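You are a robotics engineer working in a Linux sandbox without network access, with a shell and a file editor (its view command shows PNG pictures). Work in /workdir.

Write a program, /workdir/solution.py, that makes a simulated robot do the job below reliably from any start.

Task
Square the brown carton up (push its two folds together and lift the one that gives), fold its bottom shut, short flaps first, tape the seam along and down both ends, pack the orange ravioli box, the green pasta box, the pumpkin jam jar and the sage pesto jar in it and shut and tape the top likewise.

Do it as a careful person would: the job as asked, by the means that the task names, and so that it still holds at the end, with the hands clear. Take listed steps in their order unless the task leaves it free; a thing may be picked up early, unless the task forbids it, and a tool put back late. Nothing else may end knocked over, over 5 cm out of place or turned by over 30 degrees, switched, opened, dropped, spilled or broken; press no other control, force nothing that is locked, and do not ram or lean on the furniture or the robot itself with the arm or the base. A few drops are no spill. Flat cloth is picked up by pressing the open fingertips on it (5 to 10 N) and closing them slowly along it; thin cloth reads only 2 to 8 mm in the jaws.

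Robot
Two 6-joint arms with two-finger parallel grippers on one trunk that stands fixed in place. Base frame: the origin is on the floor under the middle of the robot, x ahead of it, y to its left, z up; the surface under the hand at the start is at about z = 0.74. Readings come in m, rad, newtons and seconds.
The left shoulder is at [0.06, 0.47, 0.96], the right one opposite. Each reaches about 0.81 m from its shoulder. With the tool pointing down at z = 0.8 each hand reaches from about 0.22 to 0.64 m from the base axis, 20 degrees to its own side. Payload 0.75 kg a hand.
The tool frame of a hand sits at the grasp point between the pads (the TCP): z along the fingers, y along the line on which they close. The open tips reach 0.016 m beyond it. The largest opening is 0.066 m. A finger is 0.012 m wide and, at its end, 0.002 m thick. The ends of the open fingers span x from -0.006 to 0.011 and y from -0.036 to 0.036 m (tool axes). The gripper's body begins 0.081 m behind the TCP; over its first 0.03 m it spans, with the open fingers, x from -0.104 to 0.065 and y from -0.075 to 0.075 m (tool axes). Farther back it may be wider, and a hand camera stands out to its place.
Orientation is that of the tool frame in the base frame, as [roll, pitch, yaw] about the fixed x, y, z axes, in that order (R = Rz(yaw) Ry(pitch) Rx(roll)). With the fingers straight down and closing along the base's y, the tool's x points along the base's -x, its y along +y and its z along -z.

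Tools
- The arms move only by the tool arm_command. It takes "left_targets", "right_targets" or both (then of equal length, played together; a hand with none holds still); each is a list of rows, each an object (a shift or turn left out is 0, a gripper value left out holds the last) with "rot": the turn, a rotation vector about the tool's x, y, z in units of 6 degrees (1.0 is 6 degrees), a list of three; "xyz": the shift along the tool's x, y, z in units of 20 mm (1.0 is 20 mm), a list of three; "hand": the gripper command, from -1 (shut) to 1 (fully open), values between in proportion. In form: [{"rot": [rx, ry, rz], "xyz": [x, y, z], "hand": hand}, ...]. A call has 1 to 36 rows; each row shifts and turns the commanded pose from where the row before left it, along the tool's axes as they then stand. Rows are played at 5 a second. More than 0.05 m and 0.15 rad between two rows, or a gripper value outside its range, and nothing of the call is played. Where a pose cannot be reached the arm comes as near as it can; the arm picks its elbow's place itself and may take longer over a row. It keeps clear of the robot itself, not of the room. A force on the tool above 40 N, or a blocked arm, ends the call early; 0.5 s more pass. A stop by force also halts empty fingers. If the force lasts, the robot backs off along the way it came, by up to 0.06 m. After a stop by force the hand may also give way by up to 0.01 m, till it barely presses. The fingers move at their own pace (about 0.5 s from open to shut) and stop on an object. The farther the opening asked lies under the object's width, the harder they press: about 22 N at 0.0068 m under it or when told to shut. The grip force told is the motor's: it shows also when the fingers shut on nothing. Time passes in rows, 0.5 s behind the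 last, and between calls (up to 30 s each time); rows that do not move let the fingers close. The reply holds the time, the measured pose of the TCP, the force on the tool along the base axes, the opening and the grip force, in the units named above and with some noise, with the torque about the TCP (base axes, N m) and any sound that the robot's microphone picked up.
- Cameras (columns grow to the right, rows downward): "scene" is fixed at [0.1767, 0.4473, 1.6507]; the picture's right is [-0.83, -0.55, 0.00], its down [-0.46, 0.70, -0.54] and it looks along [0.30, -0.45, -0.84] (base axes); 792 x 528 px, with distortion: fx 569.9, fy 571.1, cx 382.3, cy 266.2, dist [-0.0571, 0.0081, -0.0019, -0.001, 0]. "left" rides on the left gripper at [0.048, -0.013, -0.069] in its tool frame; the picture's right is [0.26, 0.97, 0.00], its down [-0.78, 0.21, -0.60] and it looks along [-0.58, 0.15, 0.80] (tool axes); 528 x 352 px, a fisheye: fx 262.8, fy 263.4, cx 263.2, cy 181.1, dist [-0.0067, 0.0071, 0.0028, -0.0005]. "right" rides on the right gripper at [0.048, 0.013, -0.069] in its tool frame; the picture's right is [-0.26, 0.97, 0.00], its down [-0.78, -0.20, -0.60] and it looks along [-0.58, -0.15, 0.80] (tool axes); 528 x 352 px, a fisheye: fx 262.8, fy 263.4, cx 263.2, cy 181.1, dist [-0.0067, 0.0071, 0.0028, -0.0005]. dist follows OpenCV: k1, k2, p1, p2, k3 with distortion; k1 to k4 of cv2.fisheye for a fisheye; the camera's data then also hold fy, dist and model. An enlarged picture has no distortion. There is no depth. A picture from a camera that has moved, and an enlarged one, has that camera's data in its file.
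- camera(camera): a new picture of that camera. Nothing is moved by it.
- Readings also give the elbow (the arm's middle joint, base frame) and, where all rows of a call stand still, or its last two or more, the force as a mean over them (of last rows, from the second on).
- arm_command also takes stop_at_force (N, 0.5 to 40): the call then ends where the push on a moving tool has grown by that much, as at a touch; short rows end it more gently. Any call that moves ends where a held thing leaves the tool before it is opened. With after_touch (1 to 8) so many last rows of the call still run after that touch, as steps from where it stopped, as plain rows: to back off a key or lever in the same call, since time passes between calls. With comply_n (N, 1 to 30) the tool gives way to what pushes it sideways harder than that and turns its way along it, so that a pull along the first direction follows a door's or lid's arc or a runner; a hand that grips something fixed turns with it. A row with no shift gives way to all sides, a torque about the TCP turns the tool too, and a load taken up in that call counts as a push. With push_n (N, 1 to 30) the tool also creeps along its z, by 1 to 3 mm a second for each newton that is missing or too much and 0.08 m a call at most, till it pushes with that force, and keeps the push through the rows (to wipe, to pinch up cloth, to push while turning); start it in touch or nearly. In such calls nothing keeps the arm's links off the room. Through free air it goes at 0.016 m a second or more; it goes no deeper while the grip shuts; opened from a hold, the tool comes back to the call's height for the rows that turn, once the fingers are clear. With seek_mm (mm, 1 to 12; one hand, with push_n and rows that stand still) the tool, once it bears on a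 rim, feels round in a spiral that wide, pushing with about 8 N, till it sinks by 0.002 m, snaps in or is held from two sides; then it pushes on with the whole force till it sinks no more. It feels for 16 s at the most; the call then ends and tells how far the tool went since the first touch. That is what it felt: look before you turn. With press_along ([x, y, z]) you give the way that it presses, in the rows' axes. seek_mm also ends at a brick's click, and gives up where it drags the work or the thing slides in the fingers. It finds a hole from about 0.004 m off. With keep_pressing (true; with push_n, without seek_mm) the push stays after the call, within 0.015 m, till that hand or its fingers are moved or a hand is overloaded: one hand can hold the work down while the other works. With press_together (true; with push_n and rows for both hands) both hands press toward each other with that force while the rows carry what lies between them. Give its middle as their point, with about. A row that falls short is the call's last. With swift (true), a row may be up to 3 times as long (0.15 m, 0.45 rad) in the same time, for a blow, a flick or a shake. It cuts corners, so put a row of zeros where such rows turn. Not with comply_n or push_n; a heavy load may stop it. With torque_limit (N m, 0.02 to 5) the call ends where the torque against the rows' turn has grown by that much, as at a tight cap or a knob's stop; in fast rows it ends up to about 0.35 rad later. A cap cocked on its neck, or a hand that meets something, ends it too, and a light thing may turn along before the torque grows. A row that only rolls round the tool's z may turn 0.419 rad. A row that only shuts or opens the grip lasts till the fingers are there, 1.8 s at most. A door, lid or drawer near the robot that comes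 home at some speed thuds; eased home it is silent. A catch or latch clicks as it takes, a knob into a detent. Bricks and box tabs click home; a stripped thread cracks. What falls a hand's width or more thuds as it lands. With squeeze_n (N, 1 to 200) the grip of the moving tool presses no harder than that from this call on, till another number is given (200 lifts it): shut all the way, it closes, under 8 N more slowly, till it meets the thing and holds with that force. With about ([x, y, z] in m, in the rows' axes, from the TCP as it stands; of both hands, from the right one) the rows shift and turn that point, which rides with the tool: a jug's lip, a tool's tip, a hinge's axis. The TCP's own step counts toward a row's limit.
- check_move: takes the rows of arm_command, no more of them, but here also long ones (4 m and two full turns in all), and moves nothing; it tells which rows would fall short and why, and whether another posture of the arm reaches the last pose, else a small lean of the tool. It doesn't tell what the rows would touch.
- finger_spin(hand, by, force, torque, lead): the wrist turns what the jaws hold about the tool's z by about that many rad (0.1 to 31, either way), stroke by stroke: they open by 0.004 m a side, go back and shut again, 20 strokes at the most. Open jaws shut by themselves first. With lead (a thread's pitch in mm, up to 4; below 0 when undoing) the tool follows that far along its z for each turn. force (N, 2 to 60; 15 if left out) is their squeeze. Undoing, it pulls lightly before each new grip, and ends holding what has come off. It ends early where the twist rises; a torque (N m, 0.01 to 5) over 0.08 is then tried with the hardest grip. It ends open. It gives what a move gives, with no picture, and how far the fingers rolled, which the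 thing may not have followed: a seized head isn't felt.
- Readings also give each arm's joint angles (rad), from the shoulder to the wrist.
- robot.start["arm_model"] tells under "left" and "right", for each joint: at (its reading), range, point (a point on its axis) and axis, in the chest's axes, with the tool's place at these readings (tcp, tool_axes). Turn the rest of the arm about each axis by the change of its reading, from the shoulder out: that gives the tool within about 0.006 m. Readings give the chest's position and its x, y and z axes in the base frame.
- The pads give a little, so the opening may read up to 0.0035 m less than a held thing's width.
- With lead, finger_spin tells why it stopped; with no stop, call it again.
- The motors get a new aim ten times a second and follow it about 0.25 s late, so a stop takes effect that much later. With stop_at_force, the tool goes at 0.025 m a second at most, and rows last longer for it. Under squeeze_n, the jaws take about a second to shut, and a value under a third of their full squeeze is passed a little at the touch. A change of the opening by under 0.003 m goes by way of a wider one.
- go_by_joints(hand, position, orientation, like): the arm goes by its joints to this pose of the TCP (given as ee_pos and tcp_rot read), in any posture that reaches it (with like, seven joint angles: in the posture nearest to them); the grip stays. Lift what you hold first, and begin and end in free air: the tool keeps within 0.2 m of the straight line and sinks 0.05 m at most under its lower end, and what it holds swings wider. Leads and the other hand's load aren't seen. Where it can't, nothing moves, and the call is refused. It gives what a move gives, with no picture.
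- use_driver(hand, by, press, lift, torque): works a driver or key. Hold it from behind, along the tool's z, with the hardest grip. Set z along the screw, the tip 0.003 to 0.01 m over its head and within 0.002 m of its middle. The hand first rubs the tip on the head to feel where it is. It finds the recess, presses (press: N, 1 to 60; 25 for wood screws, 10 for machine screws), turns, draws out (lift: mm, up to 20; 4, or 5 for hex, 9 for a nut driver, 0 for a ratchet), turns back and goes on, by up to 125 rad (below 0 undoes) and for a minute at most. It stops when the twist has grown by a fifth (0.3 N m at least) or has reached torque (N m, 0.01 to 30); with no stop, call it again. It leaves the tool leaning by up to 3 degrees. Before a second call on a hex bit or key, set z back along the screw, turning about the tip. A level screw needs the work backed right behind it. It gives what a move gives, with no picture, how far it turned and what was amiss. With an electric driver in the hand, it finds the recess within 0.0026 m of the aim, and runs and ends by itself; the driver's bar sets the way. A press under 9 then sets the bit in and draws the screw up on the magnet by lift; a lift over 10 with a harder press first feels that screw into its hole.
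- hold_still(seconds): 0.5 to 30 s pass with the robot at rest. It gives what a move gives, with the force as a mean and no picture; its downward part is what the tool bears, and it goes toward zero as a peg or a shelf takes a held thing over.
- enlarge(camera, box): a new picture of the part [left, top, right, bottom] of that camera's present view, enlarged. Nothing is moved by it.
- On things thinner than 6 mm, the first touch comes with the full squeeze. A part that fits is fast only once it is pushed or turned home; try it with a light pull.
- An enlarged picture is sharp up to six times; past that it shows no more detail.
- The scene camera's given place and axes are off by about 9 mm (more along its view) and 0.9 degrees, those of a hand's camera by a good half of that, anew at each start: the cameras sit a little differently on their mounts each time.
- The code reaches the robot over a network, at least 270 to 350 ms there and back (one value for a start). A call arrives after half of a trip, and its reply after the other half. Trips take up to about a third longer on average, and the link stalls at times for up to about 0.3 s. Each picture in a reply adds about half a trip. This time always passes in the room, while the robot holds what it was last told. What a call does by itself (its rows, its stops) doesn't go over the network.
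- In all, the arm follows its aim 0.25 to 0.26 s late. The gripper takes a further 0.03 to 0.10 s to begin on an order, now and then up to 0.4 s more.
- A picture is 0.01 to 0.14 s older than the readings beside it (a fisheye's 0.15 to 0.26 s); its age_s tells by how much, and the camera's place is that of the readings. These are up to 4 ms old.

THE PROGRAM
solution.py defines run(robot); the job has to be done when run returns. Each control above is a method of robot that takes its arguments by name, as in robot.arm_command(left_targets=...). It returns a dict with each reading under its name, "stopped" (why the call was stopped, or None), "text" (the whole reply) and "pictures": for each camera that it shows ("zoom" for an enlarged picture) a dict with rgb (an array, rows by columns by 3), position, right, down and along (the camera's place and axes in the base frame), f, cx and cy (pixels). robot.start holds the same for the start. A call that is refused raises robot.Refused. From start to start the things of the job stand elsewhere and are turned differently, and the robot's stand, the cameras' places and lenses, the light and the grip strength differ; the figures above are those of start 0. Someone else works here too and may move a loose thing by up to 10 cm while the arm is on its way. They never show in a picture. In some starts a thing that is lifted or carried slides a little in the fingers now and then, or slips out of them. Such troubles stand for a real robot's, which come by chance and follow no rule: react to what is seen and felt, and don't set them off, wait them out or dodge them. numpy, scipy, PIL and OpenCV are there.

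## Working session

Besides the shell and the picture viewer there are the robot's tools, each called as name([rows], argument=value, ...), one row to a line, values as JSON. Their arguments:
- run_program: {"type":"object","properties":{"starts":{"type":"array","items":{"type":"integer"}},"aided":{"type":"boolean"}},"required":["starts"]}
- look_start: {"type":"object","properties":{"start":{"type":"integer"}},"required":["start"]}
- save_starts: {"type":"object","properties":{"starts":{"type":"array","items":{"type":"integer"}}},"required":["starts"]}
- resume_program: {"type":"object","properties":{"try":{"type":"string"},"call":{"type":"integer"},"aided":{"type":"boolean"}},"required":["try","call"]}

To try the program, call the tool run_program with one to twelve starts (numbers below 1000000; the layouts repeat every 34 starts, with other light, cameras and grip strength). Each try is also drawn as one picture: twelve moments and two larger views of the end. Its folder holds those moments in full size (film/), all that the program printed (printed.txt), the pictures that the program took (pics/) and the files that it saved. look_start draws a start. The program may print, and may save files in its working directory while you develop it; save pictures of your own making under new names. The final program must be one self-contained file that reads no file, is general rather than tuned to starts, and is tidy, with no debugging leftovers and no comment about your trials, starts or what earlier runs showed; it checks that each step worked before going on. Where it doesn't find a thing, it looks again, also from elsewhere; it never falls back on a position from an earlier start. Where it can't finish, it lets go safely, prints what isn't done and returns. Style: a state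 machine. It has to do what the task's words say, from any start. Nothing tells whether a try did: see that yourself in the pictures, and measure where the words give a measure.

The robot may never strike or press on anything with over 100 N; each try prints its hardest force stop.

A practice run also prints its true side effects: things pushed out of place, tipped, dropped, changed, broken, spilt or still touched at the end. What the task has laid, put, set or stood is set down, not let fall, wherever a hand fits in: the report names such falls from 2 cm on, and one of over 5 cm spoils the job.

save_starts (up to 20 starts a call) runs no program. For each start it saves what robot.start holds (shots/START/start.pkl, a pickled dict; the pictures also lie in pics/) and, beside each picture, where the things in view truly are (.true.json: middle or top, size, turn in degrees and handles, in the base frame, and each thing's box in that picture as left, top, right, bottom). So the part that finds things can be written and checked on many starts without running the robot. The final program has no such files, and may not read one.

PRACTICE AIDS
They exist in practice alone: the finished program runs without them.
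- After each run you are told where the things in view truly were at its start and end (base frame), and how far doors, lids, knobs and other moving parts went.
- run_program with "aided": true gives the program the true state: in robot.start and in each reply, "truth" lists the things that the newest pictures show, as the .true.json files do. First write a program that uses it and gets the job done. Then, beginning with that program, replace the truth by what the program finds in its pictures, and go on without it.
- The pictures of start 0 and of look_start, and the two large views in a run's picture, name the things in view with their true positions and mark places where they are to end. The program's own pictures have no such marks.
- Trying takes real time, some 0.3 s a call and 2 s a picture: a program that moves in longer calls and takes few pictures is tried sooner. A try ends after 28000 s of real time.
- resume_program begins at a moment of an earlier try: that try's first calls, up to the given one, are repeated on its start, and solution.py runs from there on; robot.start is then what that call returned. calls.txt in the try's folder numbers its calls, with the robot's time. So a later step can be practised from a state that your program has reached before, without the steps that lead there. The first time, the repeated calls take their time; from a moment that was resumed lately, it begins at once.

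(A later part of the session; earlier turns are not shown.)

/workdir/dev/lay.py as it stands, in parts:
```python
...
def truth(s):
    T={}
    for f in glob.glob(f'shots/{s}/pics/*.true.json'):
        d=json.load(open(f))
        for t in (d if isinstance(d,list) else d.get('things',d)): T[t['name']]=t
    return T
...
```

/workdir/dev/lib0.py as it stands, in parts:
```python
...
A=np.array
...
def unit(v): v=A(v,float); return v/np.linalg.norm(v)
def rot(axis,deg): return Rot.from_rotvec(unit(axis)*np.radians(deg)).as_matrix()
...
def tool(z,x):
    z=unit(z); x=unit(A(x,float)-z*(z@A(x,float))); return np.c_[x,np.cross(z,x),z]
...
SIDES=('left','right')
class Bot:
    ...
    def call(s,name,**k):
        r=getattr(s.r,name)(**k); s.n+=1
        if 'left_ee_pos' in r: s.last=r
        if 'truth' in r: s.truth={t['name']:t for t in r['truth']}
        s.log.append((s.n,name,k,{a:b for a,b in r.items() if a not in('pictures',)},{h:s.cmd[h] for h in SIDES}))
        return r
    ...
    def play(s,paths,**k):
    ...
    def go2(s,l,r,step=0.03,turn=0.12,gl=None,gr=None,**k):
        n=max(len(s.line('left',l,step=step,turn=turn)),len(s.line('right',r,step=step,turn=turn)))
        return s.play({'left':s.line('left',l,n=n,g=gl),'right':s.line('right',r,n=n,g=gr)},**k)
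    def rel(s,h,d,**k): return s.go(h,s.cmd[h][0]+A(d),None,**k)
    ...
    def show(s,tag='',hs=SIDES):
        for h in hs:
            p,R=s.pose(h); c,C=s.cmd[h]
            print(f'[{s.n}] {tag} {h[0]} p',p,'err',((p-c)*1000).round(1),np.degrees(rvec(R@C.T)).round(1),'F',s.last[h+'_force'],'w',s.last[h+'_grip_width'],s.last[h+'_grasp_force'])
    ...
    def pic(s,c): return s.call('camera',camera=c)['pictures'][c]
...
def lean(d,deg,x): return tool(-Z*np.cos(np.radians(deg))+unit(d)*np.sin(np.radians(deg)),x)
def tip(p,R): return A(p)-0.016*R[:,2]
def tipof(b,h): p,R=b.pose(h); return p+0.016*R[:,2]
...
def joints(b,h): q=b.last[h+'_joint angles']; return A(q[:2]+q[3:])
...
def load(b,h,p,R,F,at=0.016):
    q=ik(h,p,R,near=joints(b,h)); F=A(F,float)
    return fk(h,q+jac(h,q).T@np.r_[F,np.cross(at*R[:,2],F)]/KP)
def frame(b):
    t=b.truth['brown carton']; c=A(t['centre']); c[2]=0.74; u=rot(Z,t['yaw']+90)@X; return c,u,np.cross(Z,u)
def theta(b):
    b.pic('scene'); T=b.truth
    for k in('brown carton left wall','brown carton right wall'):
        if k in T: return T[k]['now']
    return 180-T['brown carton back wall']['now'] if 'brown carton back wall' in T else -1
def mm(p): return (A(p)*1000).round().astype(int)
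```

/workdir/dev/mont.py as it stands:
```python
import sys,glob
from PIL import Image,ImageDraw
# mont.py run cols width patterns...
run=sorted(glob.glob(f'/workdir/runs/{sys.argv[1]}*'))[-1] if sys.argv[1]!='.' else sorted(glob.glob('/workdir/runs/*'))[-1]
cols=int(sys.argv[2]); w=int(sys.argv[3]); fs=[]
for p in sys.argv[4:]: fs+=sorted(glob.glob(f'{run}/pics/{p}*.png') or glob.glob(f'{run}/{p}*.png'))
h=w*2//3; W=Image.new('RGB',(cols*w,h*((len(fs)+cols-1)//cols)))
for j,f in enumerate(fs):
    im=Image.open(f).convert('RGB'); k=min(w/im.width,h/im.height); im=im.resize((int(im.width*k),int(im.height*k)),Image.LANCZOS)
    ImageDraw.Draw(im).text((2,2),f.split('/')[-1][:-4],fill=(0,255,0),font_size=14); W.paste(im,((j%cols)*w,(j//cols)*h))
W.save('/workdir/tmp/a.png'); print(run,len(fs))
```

run_program(starts=[14], aided=true)

```text
start 14: the program ran to its end; ended at 54 s after 34 calls; force stops 4, the hardest at 40 N; side effects: none; picture: runs/021_start14/film.png
truly, at the start (base frame, m): brown carton middle [0.369, -0.03, 0.742], turned -72.0 degrees; orange ravioli box middle [0.518, 0.282, 0.768], turned -83.0 degrees; brown carton inside top [0.327, -0.044, 0.818], turned -72.0 degrees; green pasta box middle [0.424, 0.271, 0.768], turned -83.0 degrees; pumpkin jam jar middle [0.314, 0.306, 0.772], turned -83.0 degrees; sage pesto jar middle [0.325, 0.211, 0.772], turned -83.0 degrees; gift board middle [0.414, 0.27, 0.744], turned -83.0 degrees; brown carton left wall middle [0.358, 0.004, 0.748], turned to 2.0 degrees (shut 90.0, open 0.0); brown carton left bottom flap middle [0.278, -0.023, 0.748], turned to 0.0 degrees (shut 90.0, open 0.0); brown carton front bottom flap middle [0.285, -0.058, 0.742], turned to 0.0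 degrees (shut 90.0, open 0.0); brown carton left top flap middle [0.439, 0.031, 0.748], turned to 0.0 degrees (shut 90.0, open 0.0); brown carton front top flap middle [0.454, -0.002, 0.742], turned to 0.0 degrees (shut 90.0, open 0.0); brown carton back wall middle [0.417, -0.172, 0.751], turned to 178.0 degrees (shut 90.0, open 0.0); brown carton back bottom flap middle [0.332, -0.2, 0.751], turned to 0.0 degrees (shut 90.0, open 0.0); brown carton back top flap middle [0.501, -0.144, 0.751], turned to 0.0 degrees (shut 90.0, open 0.0); brown carton right bottom flap middle [0.347, -0.232, 0.744], turned to -0.0 degrees (shut 90.0, open 0.0)
truly, at the end (base frame, m): brown carton middle [0.356, 0.019, 0.742], turned -79.0 degrees; orange ravioli box middle [0.518, 0.282, 0.768], turned -83.0 degrees; brown carton inside top [0.312, 0.011, 0.818], turned -79.0 degrees; green pasta box middle [0.424, 0.271, 0.768], turned -83.0 degrees; pumpkin jam jar middle [0.314, 0.306, 0.772], turned -83.0 degrees; sage pesto jar middle [0.325, 0.211, 0.772], turned -83.0 degrees; brown carton back wall middle [0.383, -0.121, 0.791], turned to 162.2 degrees (shut 90.0, open 0.0); brown carton back top flap middle [0.471, -0.104, 0.791], turned to -0.0 degrees (shut 90.0, open 0.0); brown carton back bottom flap middle [0.296, -0.138, 0.791], turned to 0.1 degrees (shut 90.0, open 0.0); brown carton right top flap middle [0.474, -0.143, 0.765], turned to 0.0 degrees (shut 90.0, open 0.0); brown carton right bottom flap middle [0.308, -0.175, 0.765], turned to 0.4 degrees (shut 90.0, open 0.0); gift board middle [0.414, 0.27, 0.744], turned -83.0 degrees; brown carton front top flap middle [0.443, 0.036, 0.742], turned to 0.7 degrees (shut 90.0, open 0.0); brown carton left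 wall middle [0.349, 0.058, 0.768], turned to 17.8 degrees (shut 90.0, open 0.0); brown carton front bottom flap middle [0.269, 0.002, 0.742], turned to 1.1 degrees (shut 90.0, open 0.0); brown carton left top flap middle [0.432, 0.074, 0.768], turned to 0.0 degrees (shut 90.0, open 0.0)
truly, parts that move: brown carton left wall turns from 90 (shut) to 0 (open) degrees: 2 at the start, 2 to 58.4 on the way, 17.8 at the end; brown carton left bottom flap turns from 90 (shut) to 0 (open) degrees: 0 at the start, 0 to 0 on the way, -0 at the end; brown carton front bottom flap turns from 90 (shut) to 0 (open) degrees: 0 at the start, 0 to 1.1 on the way, 1.1 at the end; brown carton left top flap turns from 90 (shut) to 0 (open) degrees: 0 at the start, 0 to 0 on the way, 0 at the end; brown carton front top flap turns from 90 (shut) to 0 (open) degrees: 0 at the start, 0 to 0.7 on the way, 0.7 at the end; brown carton back wall turns from 90 (shut) to 0 (open) degrees: 178 at the start, 121.6 to 178 on the way, 162.2 at the end; brown carton back bottom flap turns from 90 (shut) to 0 (open) degrees: 0 at the start, 0 to 0.1 on the way, 0.1 at the end; brown carton back top flap turns from 90 (shut) to 0 (open) degrees: 0 at the start, 0 to 0 on the way, -0 at the end
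touch [333  88 742] [ 455 -293  740]
  STOP 5 stopped in row 9 (left hand): the force on the tool passed its limit at 40 N (the readings are from after the 
[5] sq l p [0.3461 0.0906 0.7594] err [0. 0. 0.] [0. 0. 0.] F [-0.8, 2.4, 0.0] w 0.04 0.1
[5] sq r p [ 0.4442 -0.2827  0.7562] err [0. 0. 0.] [0. 0. 0.] F [-3.9, -2.2, 0.0] w 0.04 0.0
d0 0.3753973532136266
  STOP 6 stopped in row 2 (left hand): the force on the tool passed its limit at 40 N (the readings are from after the 
 h -3 len 376 th 5.7 [2.7, -0.6, -0.8] [-6.1, -4.8, 3.4]
  STOP 8 stopped in row 2 (left hand): the force on the tool passed its limit at 40 N (the readings are from after the 
 h 10 len 376 th 6.1 [0.3, 0.8, 0.2] [-3.0, -4.0, 3.2]
  STOP 10 stopped in row 3 (left hand): the force on the tool passed its limit at 40 N (the readings are from after the 
 h 34 len 371 th 19.0 [2.5, -0.3, -0.2] [-2.7, -3.8, 2.8]
35 th 27.7 tip err [  0 -14 -18] [3.6, -16.9, -0.7] [0.384, -0.028, 0.745]
50 th 42.5 tip err [  4 -15 -13] [1.0, -18.6, 6.8] [0.384, -0.026, 0.744]
62 th 58.4 tip err [ 6 -6 -1] [-5.8, -18.1, 12.0] [0.383, -0.026, 0.744]
left off 17.8
75 th 17.8 tip err [ -3   3 -11] [-7.8, -9.5, -1.8] [0.356, 0.019, 0.742]
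90 th 17.8 tip err [ -3   1 -12] [-9.6, -10.0, -0.1] [0.356, 0.019, 0.742]
110 th 17.8 tip err [ -2   1 -13] [-8.7, -13.1, -1.3] [0.356, 0.019, 0.742]
125 th 17.8 tip err [ -3   0 -14] [-8.5, -14.2, -0.7] [0.356, 0.019, 0.742]
140 th 17.8 tip err [ -3   0 -14] [-9.3, -16.4, 0.8] [0.356, 0.019, 0.742]
free 17.8
```

```bash
cd /workdir
cat > dev/e11.py <<'E'
def pop(b,ll,lr,F):
    c,u,v=frame(b); RL=lean(-v,ll,v); RR=lean(v,lr,-v); g=0.2
    P={'left':c+v*0.124,'right':c-v*0.278}
    b.go2((tip(P['left']+Z*0.06,RL),RL),(tip(P['right']+Z*0.06,RR),RR),gl=g,gr=g)
    b.go2((tip(P['left']+Z*0.012,RL),RL),(tip(P['right']+Z*0.010,RR),RR))
    e={h:(P[h]-tipof(b,h))*A([1,1,0]) for h in SIDES}
    b.go2((b.cmd['left'][0]+e['left']-Z*0.02,None),(b.cmd['right'][0]+e['right']-Z*0.018,None),n=5)
    L=tipof(b,'left'); Rr=tipof(b,'right')
    Rr=Rr+v*((L-Rr)@v-0.378)+Z*0.002
    b.go2(load(b,'left',tip(L,RL),RL,-Z*2),load(b,'right',tip(Rr,RR),RR,v*3),step=0.005)
    b.go2(load(b,'left',tip(L,RL),RL,-v*F*0.85-Z*2),load(b,'right',tip(Rr,RR),RR,v*F),step=0.008)
    L=tipof(b,'left'); Rr=tipof(b,'right'); d0=(L-Rr)@v; print('d0',mm(d0),theta(b),b.last['left_force'],b.last['right_force'])
    for h in (0.02,0.04,0.06,0.08):
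        p=Rr+Z*h+v*(d0-np.sqrt(d0**2-h*h)); n=unit(L-p)
        b.go2(load(b,'left',tip(L,RL),RL,-n*F*0.85-Z*2),load(b,'right',tip(p,RR),RR,n*F),n=6)
        d=tipof(b,'left')-tipof(b,'right'); th=theta(b); print(' h',mm(-d[2]),'len',mm(np.linalg.norm(d)),'th',th,b.last['left_force'],b.last['right_force'])
        if th>8: return L,v,th
def main(b):
    x=pop(b,19,15,21)
    if not x: return
    L,v,th=x; B=L-v*0.226; B[2]=0.7435
    arc=lambda t:B+0.15*(-np.cos(np.radians(t))*v+np.sin(np.radians(t))*Z)
    for t0,t1 in((th,35),(35,50),(50,65),(65,85),(85,100),(100,120),(120,138)):
        l=[];r=[]
        for t in np.linspace(t0,t1,8)[1:]:
            lr=np.interp(t,[20,75],[15,-18]); RR=lean(v,lr,-v); RL=lean(-v,np.interp(t,[35,80],[19,46]),v)
            f=np.interp(t,[10,35],[12,2]); dn=np.interp(t,[50,85,110],[0,6,3])
            tp=arc(t)+RR[:,2]*np.interp(t,[10,60],[0.009,0.012])+RR[:,0]*np.interp(t,[10,60],[0.008,0.014])
            r.append((*load(b,'right',tip(tp,RR),RR,v*f-Z*dn),None)); l.append((*load(b,'left',tip(L+Z*np.interp(t,[35,80],[0,0.04]),RL),RL,-v*f),None))
        if t1>85: b.play({'right':r})
        else: b.play({'left':l,'right':r})
        T=theta(b); k=b.truth.get('brown carton',{}); print(t1,'th',T,'tip err',mm(tipof(b,'right')-tp),b.last['right_force'],k.get('centre'),k.get('tilt'),k.get('yaw'))
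        if t1==85:
            b.rel('left',v*0.03+Z*0.01,step=0.008); b.rel('left',v*0.1+Z*0.08); print('left off',theta(b))
    b.rel('right',Z*0.06-v*0.06,step=0.006); b.rel('right',Z*0.05-v*0.08,step=0.01); print('free',theta(b))
E
./mk dev/e11.py
```

```text
(no output)
```

run_program(starts=[14], aided=true)

```text
start 14: the program ran to its end; ended at 48 s after 30 calls; force stops 1, the hardest at 40 N; side effects: none; picture: runs/022_start14/film.png
truly, at the start (base frame, m): brown carton middle [0.369, -0.03, 0.742], turned -72.0 degrees; orange ravioli box middle [0.518, 0.282, 0.768], turned -83.0 degrees; brown carton inside top [0.327, -0.044, 0.818], turned -72.0 degrees; green pasta box middle [0.424, 0.271, 0.768], turned -83.0 degrees; pumpkin jam jar middle [0.314, 0.306, 0.772], turned -83.0 degrees; sage pesto jar middle [0.325, 0.211, 0.772], turned -83.0 degrees; gift board middle [0.414, 0.27, 0.744], turned -83.0 degrees; brown carton left wall middle [0.358, 0.004, 0.748], turned to 2.0 degrees (shut 90.0, open 0.0); brown carton left bottom flap middle [0.278, -0.023, 0.748], turned to 0.0 degrees (shut 90.0, open 0.0); brown carton front bottom flap middle [0.285, -0.058, 0.742], turned to 0.0 degrees (shut 90.0, open 0.0); brown carton left top flap middle [0.439, 0.031, 0.748], turned to 0.0 degrees (shut 90.0, open 0.0); brown carton front top flap middle [0.454, -0.002, 0.742], turned to 0.0 degrees (shut 90.0, open 0.0); brown carton back wall middle [0.417, -0.172, 0.751], turned to 178.0 degrees (shut 90.0, open 0.0); brown carton back bottom flap middle [0.332, -0.2, 0.751], turned to 0.0 degrees (shut 90.0, open 0.0); brown carton back top flap middle [0.501, -0.144, 0.751], turned to 0.0 degrees (shut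 90.0, open 0.0); brown carton right bottom flap middle [0.347, -0.232, 0.744], turned to -0.0 degrees (shut 90.0, open 0.0)
truly, at the end (base frame, m): brown carton middle [0.349, 0.05, 0.746], turned -78.0 degrees; orange ravioli box middle [0.518, 0.282, 0.768], turned -83.0 degrees; brown carton inside top [0.306, 0.038, 0.822], turned -78.0 degrees; green pasta box middle [0.424, 0.271, 0.768], turned -83.0 degrees; pumpkin jam jar middle [0.314, 0.306, 0.772], turned -83.0 degrees; sage pesto jar middle [0.325, 0.211, 0.772], turned -83.0 degrees; brown carton back wall middle [0.377, -0.087, 0.806], turned to 156.0 degrees (shut 90.0, open 0.0); brown carton left wall middle [0.341, 0.09, 0.782], turned to 24.0 degrees (shut 90.0, open 0.0); brown carton back top flap middle [0.464, -0.069, 0.806], turned to 0.0 degrees (shut 90.0, open 0.0); brown carton right wall middle [0.385, -0.127, 0.77], turned to 24.0 degrees (shut 90.0, open 0.0); gift board middle [0.414, 0.27, 0.744], turned -83.0 degrees; brown carton left bottom flap middle [0.257, 0.073, 0.782], turned to 0.0 degrees (shut 90.0, open 0.0); brown carton right top flap middle [0.468, -0.11, 0.77], turned to -0.0 degrees (shut 90.0, open 0.0); brown carton left top flap middle [0.424, 0.107, 0.782], turned to 0.0 degrees (shut 90.0, open 0.0); brown carton back bottom flap middle [0.289, -0.104, 0.806], turned to 0.0 degrees (shut 90.0, open 0.0); brown carton right bottom flap middle [0.301, -0.144, 0.77], turned to 0.2 degrees (shut 90.0, open 0.0)
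truly, parts that move: brown carton left wall turns from 90 (shut) to 0 (open) degrees: 2 at the start, 2 to 78.8 on the way, 24 at the end; brown carton left bottom flap turns from 90 (shut) to 0 (open) degrees: 0 at the start, 0 to 0 on the way, 0 at the end; brown carton front bottom flap turns from 90 (shut) to 0 (open) degrees: 0 at the start, 0 to 0.9 on the way, 0.9 at the end; brown carton left top flap turns from 90 (shut) to 0 (open) degrees: 0 at the start, 0 to 0 on the way, 0 at the end; brown carton front top flap turns from 90 (shut) to 0 (open) degrees: 0 at the start, 0 to 0.6 on the way, 0.6 at the end; brown carton back wall turns from 90 (shut) to 0 (open) degrees: 178 at the start, 101.2 to 178 on the way, 156 at the end; brown carton back bottom flap turns from 90 (shut) to 0 (open) degrees: 0 at the start, 0 to 0 on the way, 0 at the end; brown carton back top flap turns from 90 (shut) to 0 (open) degrees: 0 at the start, 0 to 0 on the way, 0 at the end
d0 374 2.1 [-17.0, 34.5, 9.7] [5.4, -23.6, -1.1]
  STOP 7 stopped in row 1 (left hand): the force on the tool passed its limit at 40 N (the readings are from after the 
 h 8 len 376 th 5.6 [3.1, -3.2, 2.8] [-5.8, -4.0, 2.7]
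 h 21 len 373 th 11.8 [-11.7, 28.7, 2.4] [9.5, -21.5, -4.8]
35 th 11.8 tip err [ -2 -10 -17] [1.2, -7.8, -5.2] [0.379, -0.02, 0.752] 5 -74.0
50 th 27.2 tip err [  4 -15 -16] [2.3, -9.5, -4.8] [0.377, -0.015, 0.75] 3 -73.0
65 th 52.5 tip err [ 0 -2 -1] [-8.1, -11.6, 0.9] [0.376, -0.013, 0.755] 1 -73.0
85 th 78.8 tip err [ 3 -3 -2] [-7.8, -15.3, 5.7] [0.377, -0.012, 0.756] 8 -74.0
left off 24.0
100 th 24.0 tip err [-1  1 -6] [-9.1, -12.2, -1.1] [0.349, 0.05, 0.746] 2 -78.0
120 th 24.0 tip err [-1  3 -5] [-10.4, -15.0, -1.5] [0.349, 0.05, 0.746] 2 -78.0
138 th 24.0 tip err [ 0  3 -5] [-10.7, -18.4, -0.9] [0.349, 0.05, 0.746] 2 -78.0
free 24.0
```

```bash
cd /workdir && tail -18 runs/022_start14/calls.txt | tr '\n' ';'; ls runs/022_start14/pics | grep png | tr '\n' ' '; python3 dev/mont.py 022 3 520 'film/0[5-9]*' 'film/10*'
```

```text
13 20.6 s arm_command;14 21.1 s camera;15 23.6 s arm_command;16 24.0 s camera;17 26.5 s arm_command;18 26.9 s camera;19 28.7 s arm_command;20 30.7 s arm_command;21 31.1 s camera;22 33.7 s arm_command;23 34.1 s camera;24 36.6 s arm_command;25 37.0 s camera;26 39.4 s arm_command;27 39.8 s camera;28 43.9 s arm_command;29 46.8 s arm_command;30 47.2 s camera;000_left.png 000_right.png 000_scene.png 008_scene.png 010_scene.png 012_scene.png 014_scene.png 016_scene.png 018_scene.png 020_scene.png 023_scene.png 025_scene.png 027_scene.png 029_scene.png 033_scene.png /workdir/runs/022_start14 6
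```

View /workdir/tmp/a.png

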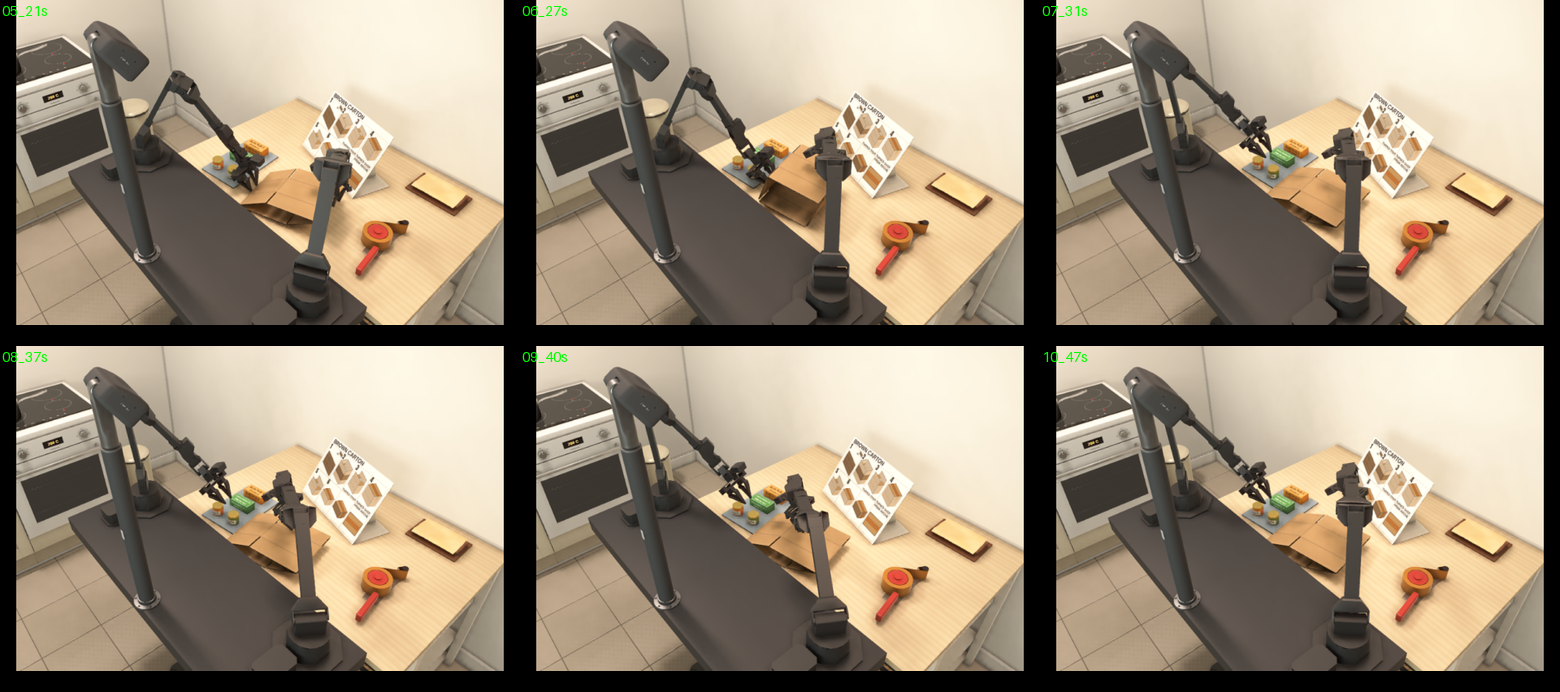

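```bash
cd /workdir
python3 - <<'E'
s=open('/workdir/dev/e11.py').read()
s=s[:s.index('def main')]+'''def diamond(b,L,v,t,f=0):
    ph=np.radians(max(0,t-45)*0.32); a=np.radians(t)-ph
    Ap=L+Z*0.22*np.sin(ph); C=Ap-v*(0.22*np.cos(ph)+0.15*np.cos(a)+0.013); C[2]=0.7435+0.15*np.sin(a)-np.interp(t,[10,60],[0.008,0.016])
    RL=lean(-v,max(19,np.degrees(a)-31),v); RR=lean(v,15,-v)
    return (*load(b,'left',tip(Ap,RL),RL,-v*f),None),(*load(b,'right',tip(C,RR),RR,v*f),None)
def sweep(b,L,v,ts):
    for t0,t1 in zip(ts,ts[1:]):
        P=[diamond(b,L,v,t,np.interp(t,[10,40],[14,3])) for t in np.linspace(t0,t1,int(abs(t1-t0)/3)+2)[1:]]
        b.play({'left':[p[0] for p in P],'right':[p[1] for p in P]})
        T=theta(b); k=b.truth.get('brown carton',{}); print(b.n,t1,'th',T,'d',mm(tipof(b,'left')-tipof(b,'right')),k.get('centre'),k.get('tilt'),k.get('yaw'),joints(b,'left').round(1))
def main(b):
    x=pop(b,19,15,21)
    if not x: return
    L,v,th=x
    sweep(b,L,v,[th,50,80,100,120,140,115,90])
    b.go2((b.cmd['left'][0]+v*0.02-Z*0.01,None),(b.cmd['right'][0]-v*0.03,None),step=0.005); print(theta(b))
    b.go2((b.cmd['left'][0]+v*0.05+Z*0.03,None),(b.cmd['right'][0]-v*0.06+Z*0.05,None),step=0.01); print('free',theta(b))
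'''
open('/workdir/dev/e11.py','w').write(s)
E
./mk dev/e11.py
```

```text
(no output)
```

run_program(starts=[14], aided=true)

```text
start 14: the program ran to its end; ended at 44 s after 28 calls; force stops 0; side effects: none; picture: runs/023_start14/film.png
truly, at the start (base frame, m): brown carton middle [0.369, -0.03, 0.742], turned -72.0 degrees; orange ravioli box middle [0.518, 0.282, 0.768], turned -83.0 degrees; brown carton inside top [0.327, -0.044, 0.818], turned -72.0 degrees; green pasta box middle [0.424, 0.271, 0.768], turned -83.0 degrees; pumpkin jam jar middle [0.314, 0.306, 0.772], turned -83.0 degrees; sage pesto jar middle [0.325, 0.211, 0.772], turned -83.0 degrees; gift board middle [0.414, 0.27, 0.744], turned -83.0 degrees; brown carton left wall middle [0.358, 0.004, 0.748], turned to 2.0 degrees (shut 90.0, open 0.0); brown carton left bottom flap middle [0.278, -0.023, 0.748], turned to 0.0 degrees (shut 90.0, open 0.0); brown carton front bottom flap middle [0.285, -0.058, 0.742], turned to 0.0 degrees (shut 90.0, open 0.0); brown carton left top flap middle [0.439, 0.031, 0.748], turned to 0.0 degrees (shut 90.0, open 0.0); brown carton front top flap middle [0.454, -0.002, 0.742], turned to 0.0 degrees (shut 90.0, open 0.0); brown carton back wall middle [0.417, -0.172, 0.751], turned to 178.0 degrees (shut 90.0, open 0.0); brown carton back bottom flap middle [0.332, -0.2, 0.751], turned to 0.0 degrees (shut 90.0, open 0.0); brown carton back top flap middle [0.501, -0.144, 0.751], turned to 0.0 degrees (shut 90.0, open 0.0); brown carton right bottom flap middle [0.347, -0.232, 0.744], turned to -0.0 degrees (shut 90.0, open 0.0)
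truly, at the end (base frame, m): brown carton middle [0.372, -0.006, 0.742], turned -73.0 degrees; orange ravioli box middle [0.518, 0.282, 0.768], turned -83.0 degrees; green pasta box middle [0.424, 0.271, 0.768], turned -83.0 degrees; pumpkin jam jar middle [0.314, 0.306, 0.772], turned -83.0 degrees; sage pesto jar middle [0.325, 0.211, 0.772], turned -83.0 degrees; brown carton left wall middle [0.349, 0.069, 0.812], turned to 63.2 degrees (shut 90.0, open 0.0); brown carton left top flap middle [0.43, 0.094, 0.812], turned to 0.0 degrees (shut 90.0, open 0.0); brown carton left bottom flap middle [0.268, 0.043, 0.812], turned to 0.0 degrees (shut 90.0, open 0.0); gift board middle [0.414, 0.27, 0.744], turned -83.0 degrees; brown carton right wall middle [0.415, -0.145, 0.81], turned to 63.2 degrees (shut 90.0, open 0.0); brown carton right top flap middle [0.496, -0.119, 0.81], turned to -0.0 degrees (shut 90.0, open 0.0); brown carton right bottom flap middle [0.334, -0.17, 0.81], turned to 0.1 degrees (shut 90.0, open 0.0); brown carton back wall middle [0.392, -0.07, 0.879], turned to 116.8 degrees (shut 90.0, open 0.0); brown carton front top flap middle [0.457, 0.021, 0.742], turned to 0.0 degrees (shut 90.0, open 0.0); brown carton back top flap middle [0.477, -0.044, 0.879], turned to 0.0 degrees (shut 90.0, open 0.0); brown carton back bottom flap middle [0.307, -0.097, 0.879], turned to 0.0 degrees (shut 90.0, open 0.0)
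truly, parts that move: brown carton left wall turns from 90 (shut) to 0 (open) degrees: 2 at the start, 2 to 135 on the way, 63.2 at the end; brown carton left bottom flap turns from 90 (shut) to 0 (open) degrees: 0 at the start, 0 to 0 on the way, 0 at the end; brown carton front bottom flap turns from 90 (shut) to 0 (open) degrees: 0 at the start, 0 to 0.3 on the way, 0.3 at the end; brown carton left top flap turns from 90 (shut) to 0 (open) degrees: 0 at the start, 0 to 0 on the way, 0 at the end; brown carton front top flap turns from 90 (shut) to 0 (open) degrees: 0 at the start, 0 to 0 on the way, 0 at the end; brown carton back wall turns from 90 (shut) to 0 (open) degrees: 178 at the start, 45 to 178 on the way, 116.8 at the end; brown carton back bottom flap turns from 90 (shut) to 0 (open) degrees: 0 at the start, 0 to 0 on the way, 0 at the end; brown carton back top flap turns from 90 (shut) to 0 (open) degrees: 0 at the start, 0 to 0 on the way, 0 at the end
d0 374 2.2 [-15.6, 34.4, 8.4] [2.3, -25.2, -0.6]
 h 9 len 374 th 6.3 [-17.8, 34.4, 4.7] [16.2, -21.1, -5.1]
 h 27 len 372 th 14.0 [-14.0, 31.5, 2.7] [13.0, -19.6, -3.9]
12 50 th 40.6 d [-99 327 -91] [0.382, -0.021, 0.742] 0 -74.0 [ 0.9  0.6  1.8  0.3  0.4 -0.6]
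14 80 th 68.1 d [-91 279 -94] [0.379, -0.012, 0.757] 8 -74.0 [ 0.8  0.5  2.1  1.6  0.3 -1.9]
16 100 th 91.2 d [-77 232 -85] [0.377, -0.009, 0.77] 15 -74.0 [ 0.8  0.5  2.2  2.3  0.5 -2.7]
18 120 th 116.3 d [-59 184 -51] [0.376, -0.009, 0.789] 25 -73.0 [ 0.7  0.4  2.3  2.5  0.8 -2.9]
20 140 th 135.0 d [-47 143 -27] [0.374, -0.008, 0.794] 29 -73.0 [ 0.7  0.5  2.3  2.5  1.1 -3. ]
22 115 th 108.7 d [-63 197 -72] [0.372, -0.008, 0.774] 17 -73.0 [ 0.7  0.5  2.3  2.4  0.7 -2.9]
24 90 th 78.8 d [-83 256 -90] [0.371, -0.007, 0.759] 9 -72.0 [ 0.8  0.5  2.2  2.   0.4 -2.4]
63.2
free 63.2
```

```bash
cd /workdir
python3 - <<'E'
s=open('/workdir/dev/e11.py').read()
s=s[:s.index('def main')]
open('/workdir/dev/erect.py','w').write(s)
open('/workdir/dev/e12.py','w').write('''def main(b):
    v=rot(Z,18)@Y; L=tipof(b,'left'); L=b.cmd['left'][0]+0.016*b.cmd['left'][1][:,2]; L[2]=0.742
    for i in range(4): b.call('hold_still',seconds=30)
    print(theta(b))
    sweep(b,L,v,[140,110,85])
    b.go2((b.cmd['left'][0]+v*0.02-Z*0.01,None),(b.cmd['right'][0]-v*0.03,None),step=0.005); print(theta(b))
    b.go2((b.cmd['left'][0]+v*0.05+Z*0.03,None),(b.cmd['right'][0]-v*0.06+Z*0.05,None),step=0.01); print('free',theta(b))
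    b.call('hold_still',seconds=30); print('free',theta(b))
''')
E
./mk -r 023 19 dev/erect.py dev/e12.py
```

```text
runs/023_start14 arm_command
```

resume_program(try="runs/023_start14", call=19, aided=true)

```text
start 14: the program ran to its end; ended at 201 s after 16 calls; force stops 0; side effects: none; picture: runs/024_start14/film.png
truly, at the start (base frame, m): brown carton middle [0.369, -0.03, 0.742], turned -72.0 degrees; orange ravioli box middle [0.518, 0.282, 0.768], turned -83.0 degrees; brown carton inside top [0.327, -0.044, 0.818], turned -72.0 degrees; green pasta box middle [0.424, 0.271, 0.768], turned -83.0 degrees; pumpkin jam jar middle [0.314, 0.306, 0.772], turned -83.0 degrees; sage pesto jar middle [0.325, 0.211, 0.772], turned -83.0 degrees; gift board middle [0.414, 0.27, 0.744], turned -83.0 degrees; brown carton left wall middle [0.358, 0.004, 0.748], turned to 2.0 degrees (shut 90.0, open 0.0); brown carton left bottom flap middle [0.278, -0.023, 0.748], turned to 0.0 degrees (shut 90.0, open 0.0); brown carton front bottom flap middle [0.285, -0.058, 0.742], turned to 0.0 degrees (shut 90.0, open 0.0); brown carton left top flap middle [0.439, 0.031, 0.748], turned to 0.0 degrees (shut 90.0, open 0.0); brown carton front top flap middle [0.454, -0.002, 0.742], turned to 0.0 degrees (shut 90.0, open 0.0); brown carton back wall middle [0.417, -0.172, 0.751], turned to 178.0 degrees (shut 90.0, open 0.0); brown carton back bottom flap middle [0.332, -0.2, 0.751], turned to 0.0 degrees (shut 90.0, open 0.0); brown carton back top flap middle [0.501, -0.144, 0.751], turned to 0.0 degrees (shut 90.0, open 0.0); brown carton right bottom flap middle [0.347, -0.232, 0.744], turned to -0.0 degrees (shut 90.0, open 0.0)
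truly, at the end (base frame, m): brown carton middle [0.387, -0.064, 0.742], turned -72.0 degrees; orange ravioli box middle [0.518, 0.282, 0.768], turned -83.0 degrees; green pasta box middle [0.424, 0.271, 0.768], turned -83.0 degrees; pumpkin jam jar middle [0.314, 0.306, 0.772], turned -83.0 degrees; sage pesto jar middle [0.325, 0.211, 0.772], turned -83.0 degrees; brown carton left wall middle [0.351, 0.046, 0.819], turned to 92.6 degrees (shut 90.0, open 0.0); brown carton left top flap middle [0.432, 0.072, 0.819], turned to -0.0 degrees (shut 90.0, open 0.0); brown carton right wall middle [0.42, -0.167, 0.819], turned to 92.6 degrees (shut 90.0, open 0.0); brown carton left bottom flap middle [0.27, 0.02, 0.819], turned to -0.0 degrees (shut 90.0, open 0.0); gift board middle [0.414, 0.27, 0.744], turned -83.0 degrees; brown carton right top flap middle [0.501, -0.141, 0.819], turned to 0.0 degrees (shut 90.0, open 0.0); brown carton right bottom flap middle [0.339, -0.193, 0.818], turned to 0.1 degrees (shut 90.0, open 0.0); brown carton back wall middle [0.384, -0.057, 0.895], turned to 87.4 degrees (shut 90.0, open 0.0); brown carton back top flap middle [0.469, -0.03, 0.895], turned to 0.0 degrees (shut 90.0, open 0.0); red tape gun middle [0.453, -0.438, 0.769], turned 9.0 degrees; brown carton back bottom flap middle [0.3, -0.085, 0.895], turned to 0.0 degrees (shut 90.0, open 0.0)
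truly, parts that move: brown carton left wall turns from 90 (shut) to 0 (open) degrees: 2 at the start, 2 to 135 on the way, 92.6 at the end; brown carton left bottom flap turns from 90 (shut) to 0 (open) degrees: 0 at the start, 0 to 0 on the way, -0 at the end; brown carton front bottom flap turns from 90 (shut) to 0 (open) degrees: 0 at the start, 0 to 0.3 on the way, 0.3 at the end; brown carton left top flap turns from 90 (shut) to 0 (open) degrees: 0 at the start, 0 to 0 on the way, -0 at the end; brown carton front top flap turns from 90 (shut) to 0 (open) degrees: 0 at the start, 0 to 0 on the way, 0 at the end; brown carton back wall turns from 90 (shut) to 0 (open) degrees: 178 at the start, 45 to 178 on the way, 87.4 at the end; brown carton back bottom flap turns from 90 (shut) to 0 (open) degrees: 0 at the start, 0 to 0 on the way, 0 at the end; brown carton back top flap turns from 90 (shut) to 0 (open) degrees: 0 at the start, 0 to 0 on the way, 0 at the end
135.0
27 110 th 111.7 d [-65 209 -56] [0.387, -0.064, 0.742] 0 -72.0 [ 0.7  0.5  2.3  2.4  0.7 -2.8]
29 85 th 92.6 d [-82 259 -74] [0.387, -0.064, 0.742] 0 -72.0 [ 0.8  0.5  2.1  1.9  0.3 -2.2]
92.6
free 92.6
free 92.6
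```

```bash
cd /workdir
cat >> dev/lib0.py <<'E'
def clamp(b,p,Q,s,tau,gap,F=0,half=0.1135,off=(0,0,0),flip=1):
    # Q columns: closing line, squeeze axis (to the left), side the hand leans to
    h='left' if s>0 else 'right'; a=np.radians(tau); z=-s*Q[:,1]*np.cos(a)-Q[:,2]*np.sin(a)
    R=tool(z,-flip*Q[:,2]); t=p+Q@A(off)+s*Q[:,1]*(half+gap+0.006*abs(np.sin(a)))
    return load(b,h,tip(t,R),R,-s*Q[:,1]*F) if F else (tip(t,R),R)
def both(b,fn,n,g=None,**k):
    P=[fn(i/n) for i in range(1,n+1)]
    return b.play({'left':[(*p[0],g) for p in P],'right':[(*p[1],g) for p in P]},**k)
def angles(b,tag='',c='scene'):
    if c: b.pic(c)
    t=b.truth; s=''.join(f" {''.join(w[0] for w in n.split()[2:])}={x['now']:.0f}" for n,x in sorted(t.items()) if 'now' in x)
    x=t.get('brown carton'); print(f'[{b.n}] {tag}:',s,'|',x and (x['centre'],x['yaw'],x['tilt']))
E
cat > dev/e13.py <<'E'
def main(b):
    u=rot(Z,18)@X; v=np.cross(Z,u); p=A([0.3855,-0.0605,0.819]); Q=np.c_[u,v,Z]; off=(-0.01,0,0)
    pair=lambda p,Q,tau,gap,F=0:[clamp(b,p,Q,s,tau,gap,F,off=off) for s in(1,-1)]
    b.go2(*pair(p+Z*0.03,Q,40,0.035),gl=0.5,gr=0.5); b.go2(*pair(p,Q,40,0.012))
    both(b,lambda s:pair(p,Q,40,0.012*(1-s)-0.003*s,8*s+0.01),6); b.show('sq')
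    p1=A([0.40,-0.09,0.93]); 
    both(b,lambda s:pair(p+(p1-p)*A([s*s,s*s,s]),rot(Z,-18*s*s)@Q,40*(1-s*s),-0.003,8),12); b.show('up'); angles(b,'up')
    Q1=np.eye(3)
    both(b,lambda s:pair(p1,rot(Y,90*s)@Q1,0,-0.003,8),16); b.show('rolled'); angles(b,'rolled'); print(joints(b,'left'),joints(b,'right'))
    Q2=rot(Y,90); p2=A([0.40,-0.09,0.866])
    both(b,lambda s:pair(p1+(p2-p1)*s,Q2,0,-0.003,8),10); b.show('down')
    both(b,lambda s:pair(p2,Q2,0,-0.003+0.03*s,8*(1-s)+0.01),6); angles(b,'free')
    b.go2(([0.36,0.12,1.0],lean(-Y,50,Y)),([0.40,-0.30,1.0],lean(Y,50,-Y))); angles(b,'free')
    for k,x in b.truth.items():
        if 'wall' in k or 'flap' in k: print(k[13:],x['centre'])
E
tail -1 runs/024_start14/calls.txt; ./mk -r 024 33 dev/e13.py
```

```text
35 200.3 s camera
runs/024_start14 camera
```

resume_program(try="runs/024_start14", call=33, aided=true)

```text
start 14: the program ran to its end; ended at 194 s after 12 calls; force stops 0; side effects: none; picture: runs/025_start14/film.png
truly, at the start (base frame, m): brown carton middle [0.369, -0.03, 0.742], turned -72.0 degrees; orange ravioli box middle [0.518, 0.282, 0.768], turned -83.0 degrees; brown carton inside top [0.327, -0.044, 0.818], turned -72.0 degrees; green pasta box middle [0.424, 0.271, 0.768], turned -83.0 degrees; pumpkin jam jar middle [0.314, 0.306, 0.772], turned -83.0 degrees; sage pesto jar middle [0.325, 0.211, 0.772], turned -83.0 degrees; gift board middle [0.414, 0.27, 0.744], turned -83.0 degrees; brown carton left wall middle [0.358, 0.004, 0.748], turned to 2.0 degrees (shut 90.0, open 0.0); brown carton left bottom flap middle [0.278, -0.023, 0.748], turned to 0.0 degrees (shut 90.0, open 0.0); brown carton front bottom flap middle [0.285, -0.058, 0.742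], turned to 0.0 degrees (shut 90.0, open 0.0); brown carton left top flap middle [0.439, 0.031, 0.748], turned to 0.0 degrees (shut 90.0, open 0.0); brown carton front top flap middle [0.454, -0.002, 0.742], turned to 0.0 degrees (shut 90.0, open 0.0); brown carton back wall middle [0.417, -0.172, 0.751], turned to 178.0 degrees (shut 90.0, open 0.0); brown carton back bottom flap middle [0.332, -0.2, 0.751], turned to 0.0 degrees (shut 90.0, open 0.0); brown carton back top flap middle [0.501, -0.144, 0.751], turned to 0.0 degrees (shut 90.0, open 0.0); brown carton right bottom flap middle [0.347, -0.232, 0.744], turned to -0.0 degrees (shut 90.0, open 0.0)
truly, at the end (base frame, m): brown carton middle [0.27, -0.087, 0.866], turned -100.0 degrees; orange ravioli box middle [0.518, 0.282, 0.768], turned -83.0 degrees; brown carton inside top [0.346, -0.101, 0.911], turned -100.0 degrees; green pasta box middle [0.424, 0.271, 0.768], turned -83.0 degrees; pumpkin jam jar middle [0.314, 0.306, 0.772], turned -83.0 degrees; sage pesto jar middle [0.325, 0.211, 0.772], turned -83.0 degrees; brown carton left bottom flap middle [0.367, 0.02, 0.951], turned to 0.1 degrees (shut 90.0, open 0.0); brown carton right bottom flap middle [0.327, -0.2, 0.951], turned to 0.1 degrees (shut 90.0, open 0.0); brown carton left wall middle [0.367, 0.02, 0.866], turned to 98.4 degrees (shut 90.0, open 0.0); brown carton right wall middle [0.327, -0.2, 0.866], turned to 98.4 degrees (shut 90.0, open 0.0); brown carton back bottom flap middle [0.424, -0.093, 0.955], turned to 0.0 degrees (shut 90.0, open 0.0); brown carton front bottom flap middle [0.27, -0.087, 0.955], turned to 0.3 degrees (shut 90.0, open 0.0); brown carton left top flap middle [0.367, 0.02, 0.782], turned to -0.0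 degrees (shut 90.0, open 0.0); brown carton back wall middle [0.424, -0.093, 0.866], turned to 81.6 degrees (shut 90.0, open 0.0); brown carton right top flap middle [0.327, -0.2, 0.782], turned to 0.0 degrees (shut 90.0, open 0.0); red tape gun middle [0.453, -0.438, 0.769], turned 9.0 degrees
truly, parts that move: brown carton left wall turns from 90 (shut) to 0 (open) degrees: 2 at the start, 2 to 135 on the way, 98.4 at the end; brown carton left bottom flap turns from 90 (shut) to 0 (open) degrees: 0 at the start, 0 to 0.1 on the way, 0.1 at the end; brown carton front bottom flap turns from 90 (shut) to 0 (open) degrees: 0 at the start, 0 to 0.3 on the way, 0.3 at the end; brown carton left top flap turns from 90 (shut) to 0 (open) degrees: 0 at the start, 0 to 0 on the way, -0 at the end; brown carton front top flap turns from 90 (shut) to 0 (open) degrees: 0 at the start, 0 to 0.6 on the way, 0.6 at the end; brown carton back wall turns from 90 (shut) to 0 (open) degrees: 178 at the start, 45 to 178 on the way, 81.6 at the end; brown carton back bottom flap turns from 90 (shut) to 0 (open) degrees: 0 at the start, 0 to 0 on the way, 0 at the end; brown carton back top flap turns from 90 (shut) to 0 (open) degrees: 0 at the start, 0 to 0.2 on the way, 0.2 at the end
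[36] sq l p [0.3375 0.0559 0.836 ] err [ 1.7  8.  -2.3] [ 1.2 -0.5  0.3] F [-6.5, 12.4, 1.4] w 0.0501 0.0
[36] sq r p [ 0.4107 -0.179   0.8364] err [ 3.8 -3.7  4.1] [ 0.8 -0.7 -0.5] F [-3.0, -6.6, 2.2] w 0.0502 0.1
[37] up l p [0.3863 0.0351 0.9299] err [ 2.1  4.4 -1.8] [ 1.2 -0.   0.6] F [-7.3, 7.0, 3.2] w 0.0501 0.1
[37] up r p [ 0.3876 -0.2119  0.9304] err [ 1.2 -0.6  0.1] [ 0.   0.2 -0.2] F [4.5, -2.2, -1.0] w 0.0502 0.0
[38] up:  bbf=0 btf=0 bw=82 fbf=0 ftf=0 lbf=-0 ltf=-0 lw=98 rbf=0 rtf=0 rw=98 | ([0.402, -0.103, 0.849], -88.0, 2)
[39] rolled l p [0.3931 0.0329 0.9351] err [-0.8  2.4 -6.5] [ 1.   0.2 -0.1] F [-5.7, 3.9, 0.2] w 0.0503 0.3
[39] rolled r p [ 0.3928 -0.2115  0.9364] err [-3.5 -0.5 -3.9] [ 0.6  1.4 -0.2] F [-3.2, -1.0, -4.4] w 0.0502 0.1
[40] rolled:  bbf=0 btf=0 bw=81 fbf=0 lbf=-0 ltf=-0 lw=99 rbf=0 rtf=0 rw=99 | ([0.285, -0.081, 0.869], -103.0, 74)
[ 0.614  0.618  1.84   2.046  1.197 -0.974] [ 0.173  0.494  2.14   1.717  1.503 -1.047]
[41] down l p [0.3954 0.033  0.8799] err [1.2 2.7 1.8] [ 0.7  0.2 -0.1] F [-6.9, 6.9, 6.1] w 0.0507 0.5
[41] down r p [ 0.3955 -0.211   0.8827] err [-0.9  0.   6.3] [ 0.7  0.2 -0.5] F [-6.7, -3.5, 7.3] w 0.0497 0.2
[43] free:  bbf=0 btf=0 bw=82 lbf=0 ltf=-0 lw=98 rbf=0 rtf=0 rw=98 | ([0.27, -0.087, 0.866], -100.0, 90)
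[45] free:  bbf=0 bw=82 fbf=0 lbf=0 ltf=-0 lw=98 rbf=0 rtf=0 rw=98 | ([0.27, -0.087, 0.866], -100.0, 90)
left bottom flap [0.367, 0.02, 0.951]
right bottom flap [0.327, -0.2, 0.951]
left wall [0.367, 0.02, 0.866]
right wall [0.327, -0.2, 0.866]
back bottom flap [0.424, -0.093, 0.955]
front bottom flap [0.27, -0.087, 0.955]
left top flap [0.367, 0.02, 0.782]
back wall [0.424, -0.093, 0.866]
right top flap [0.327, -0.2, 0.782]
```

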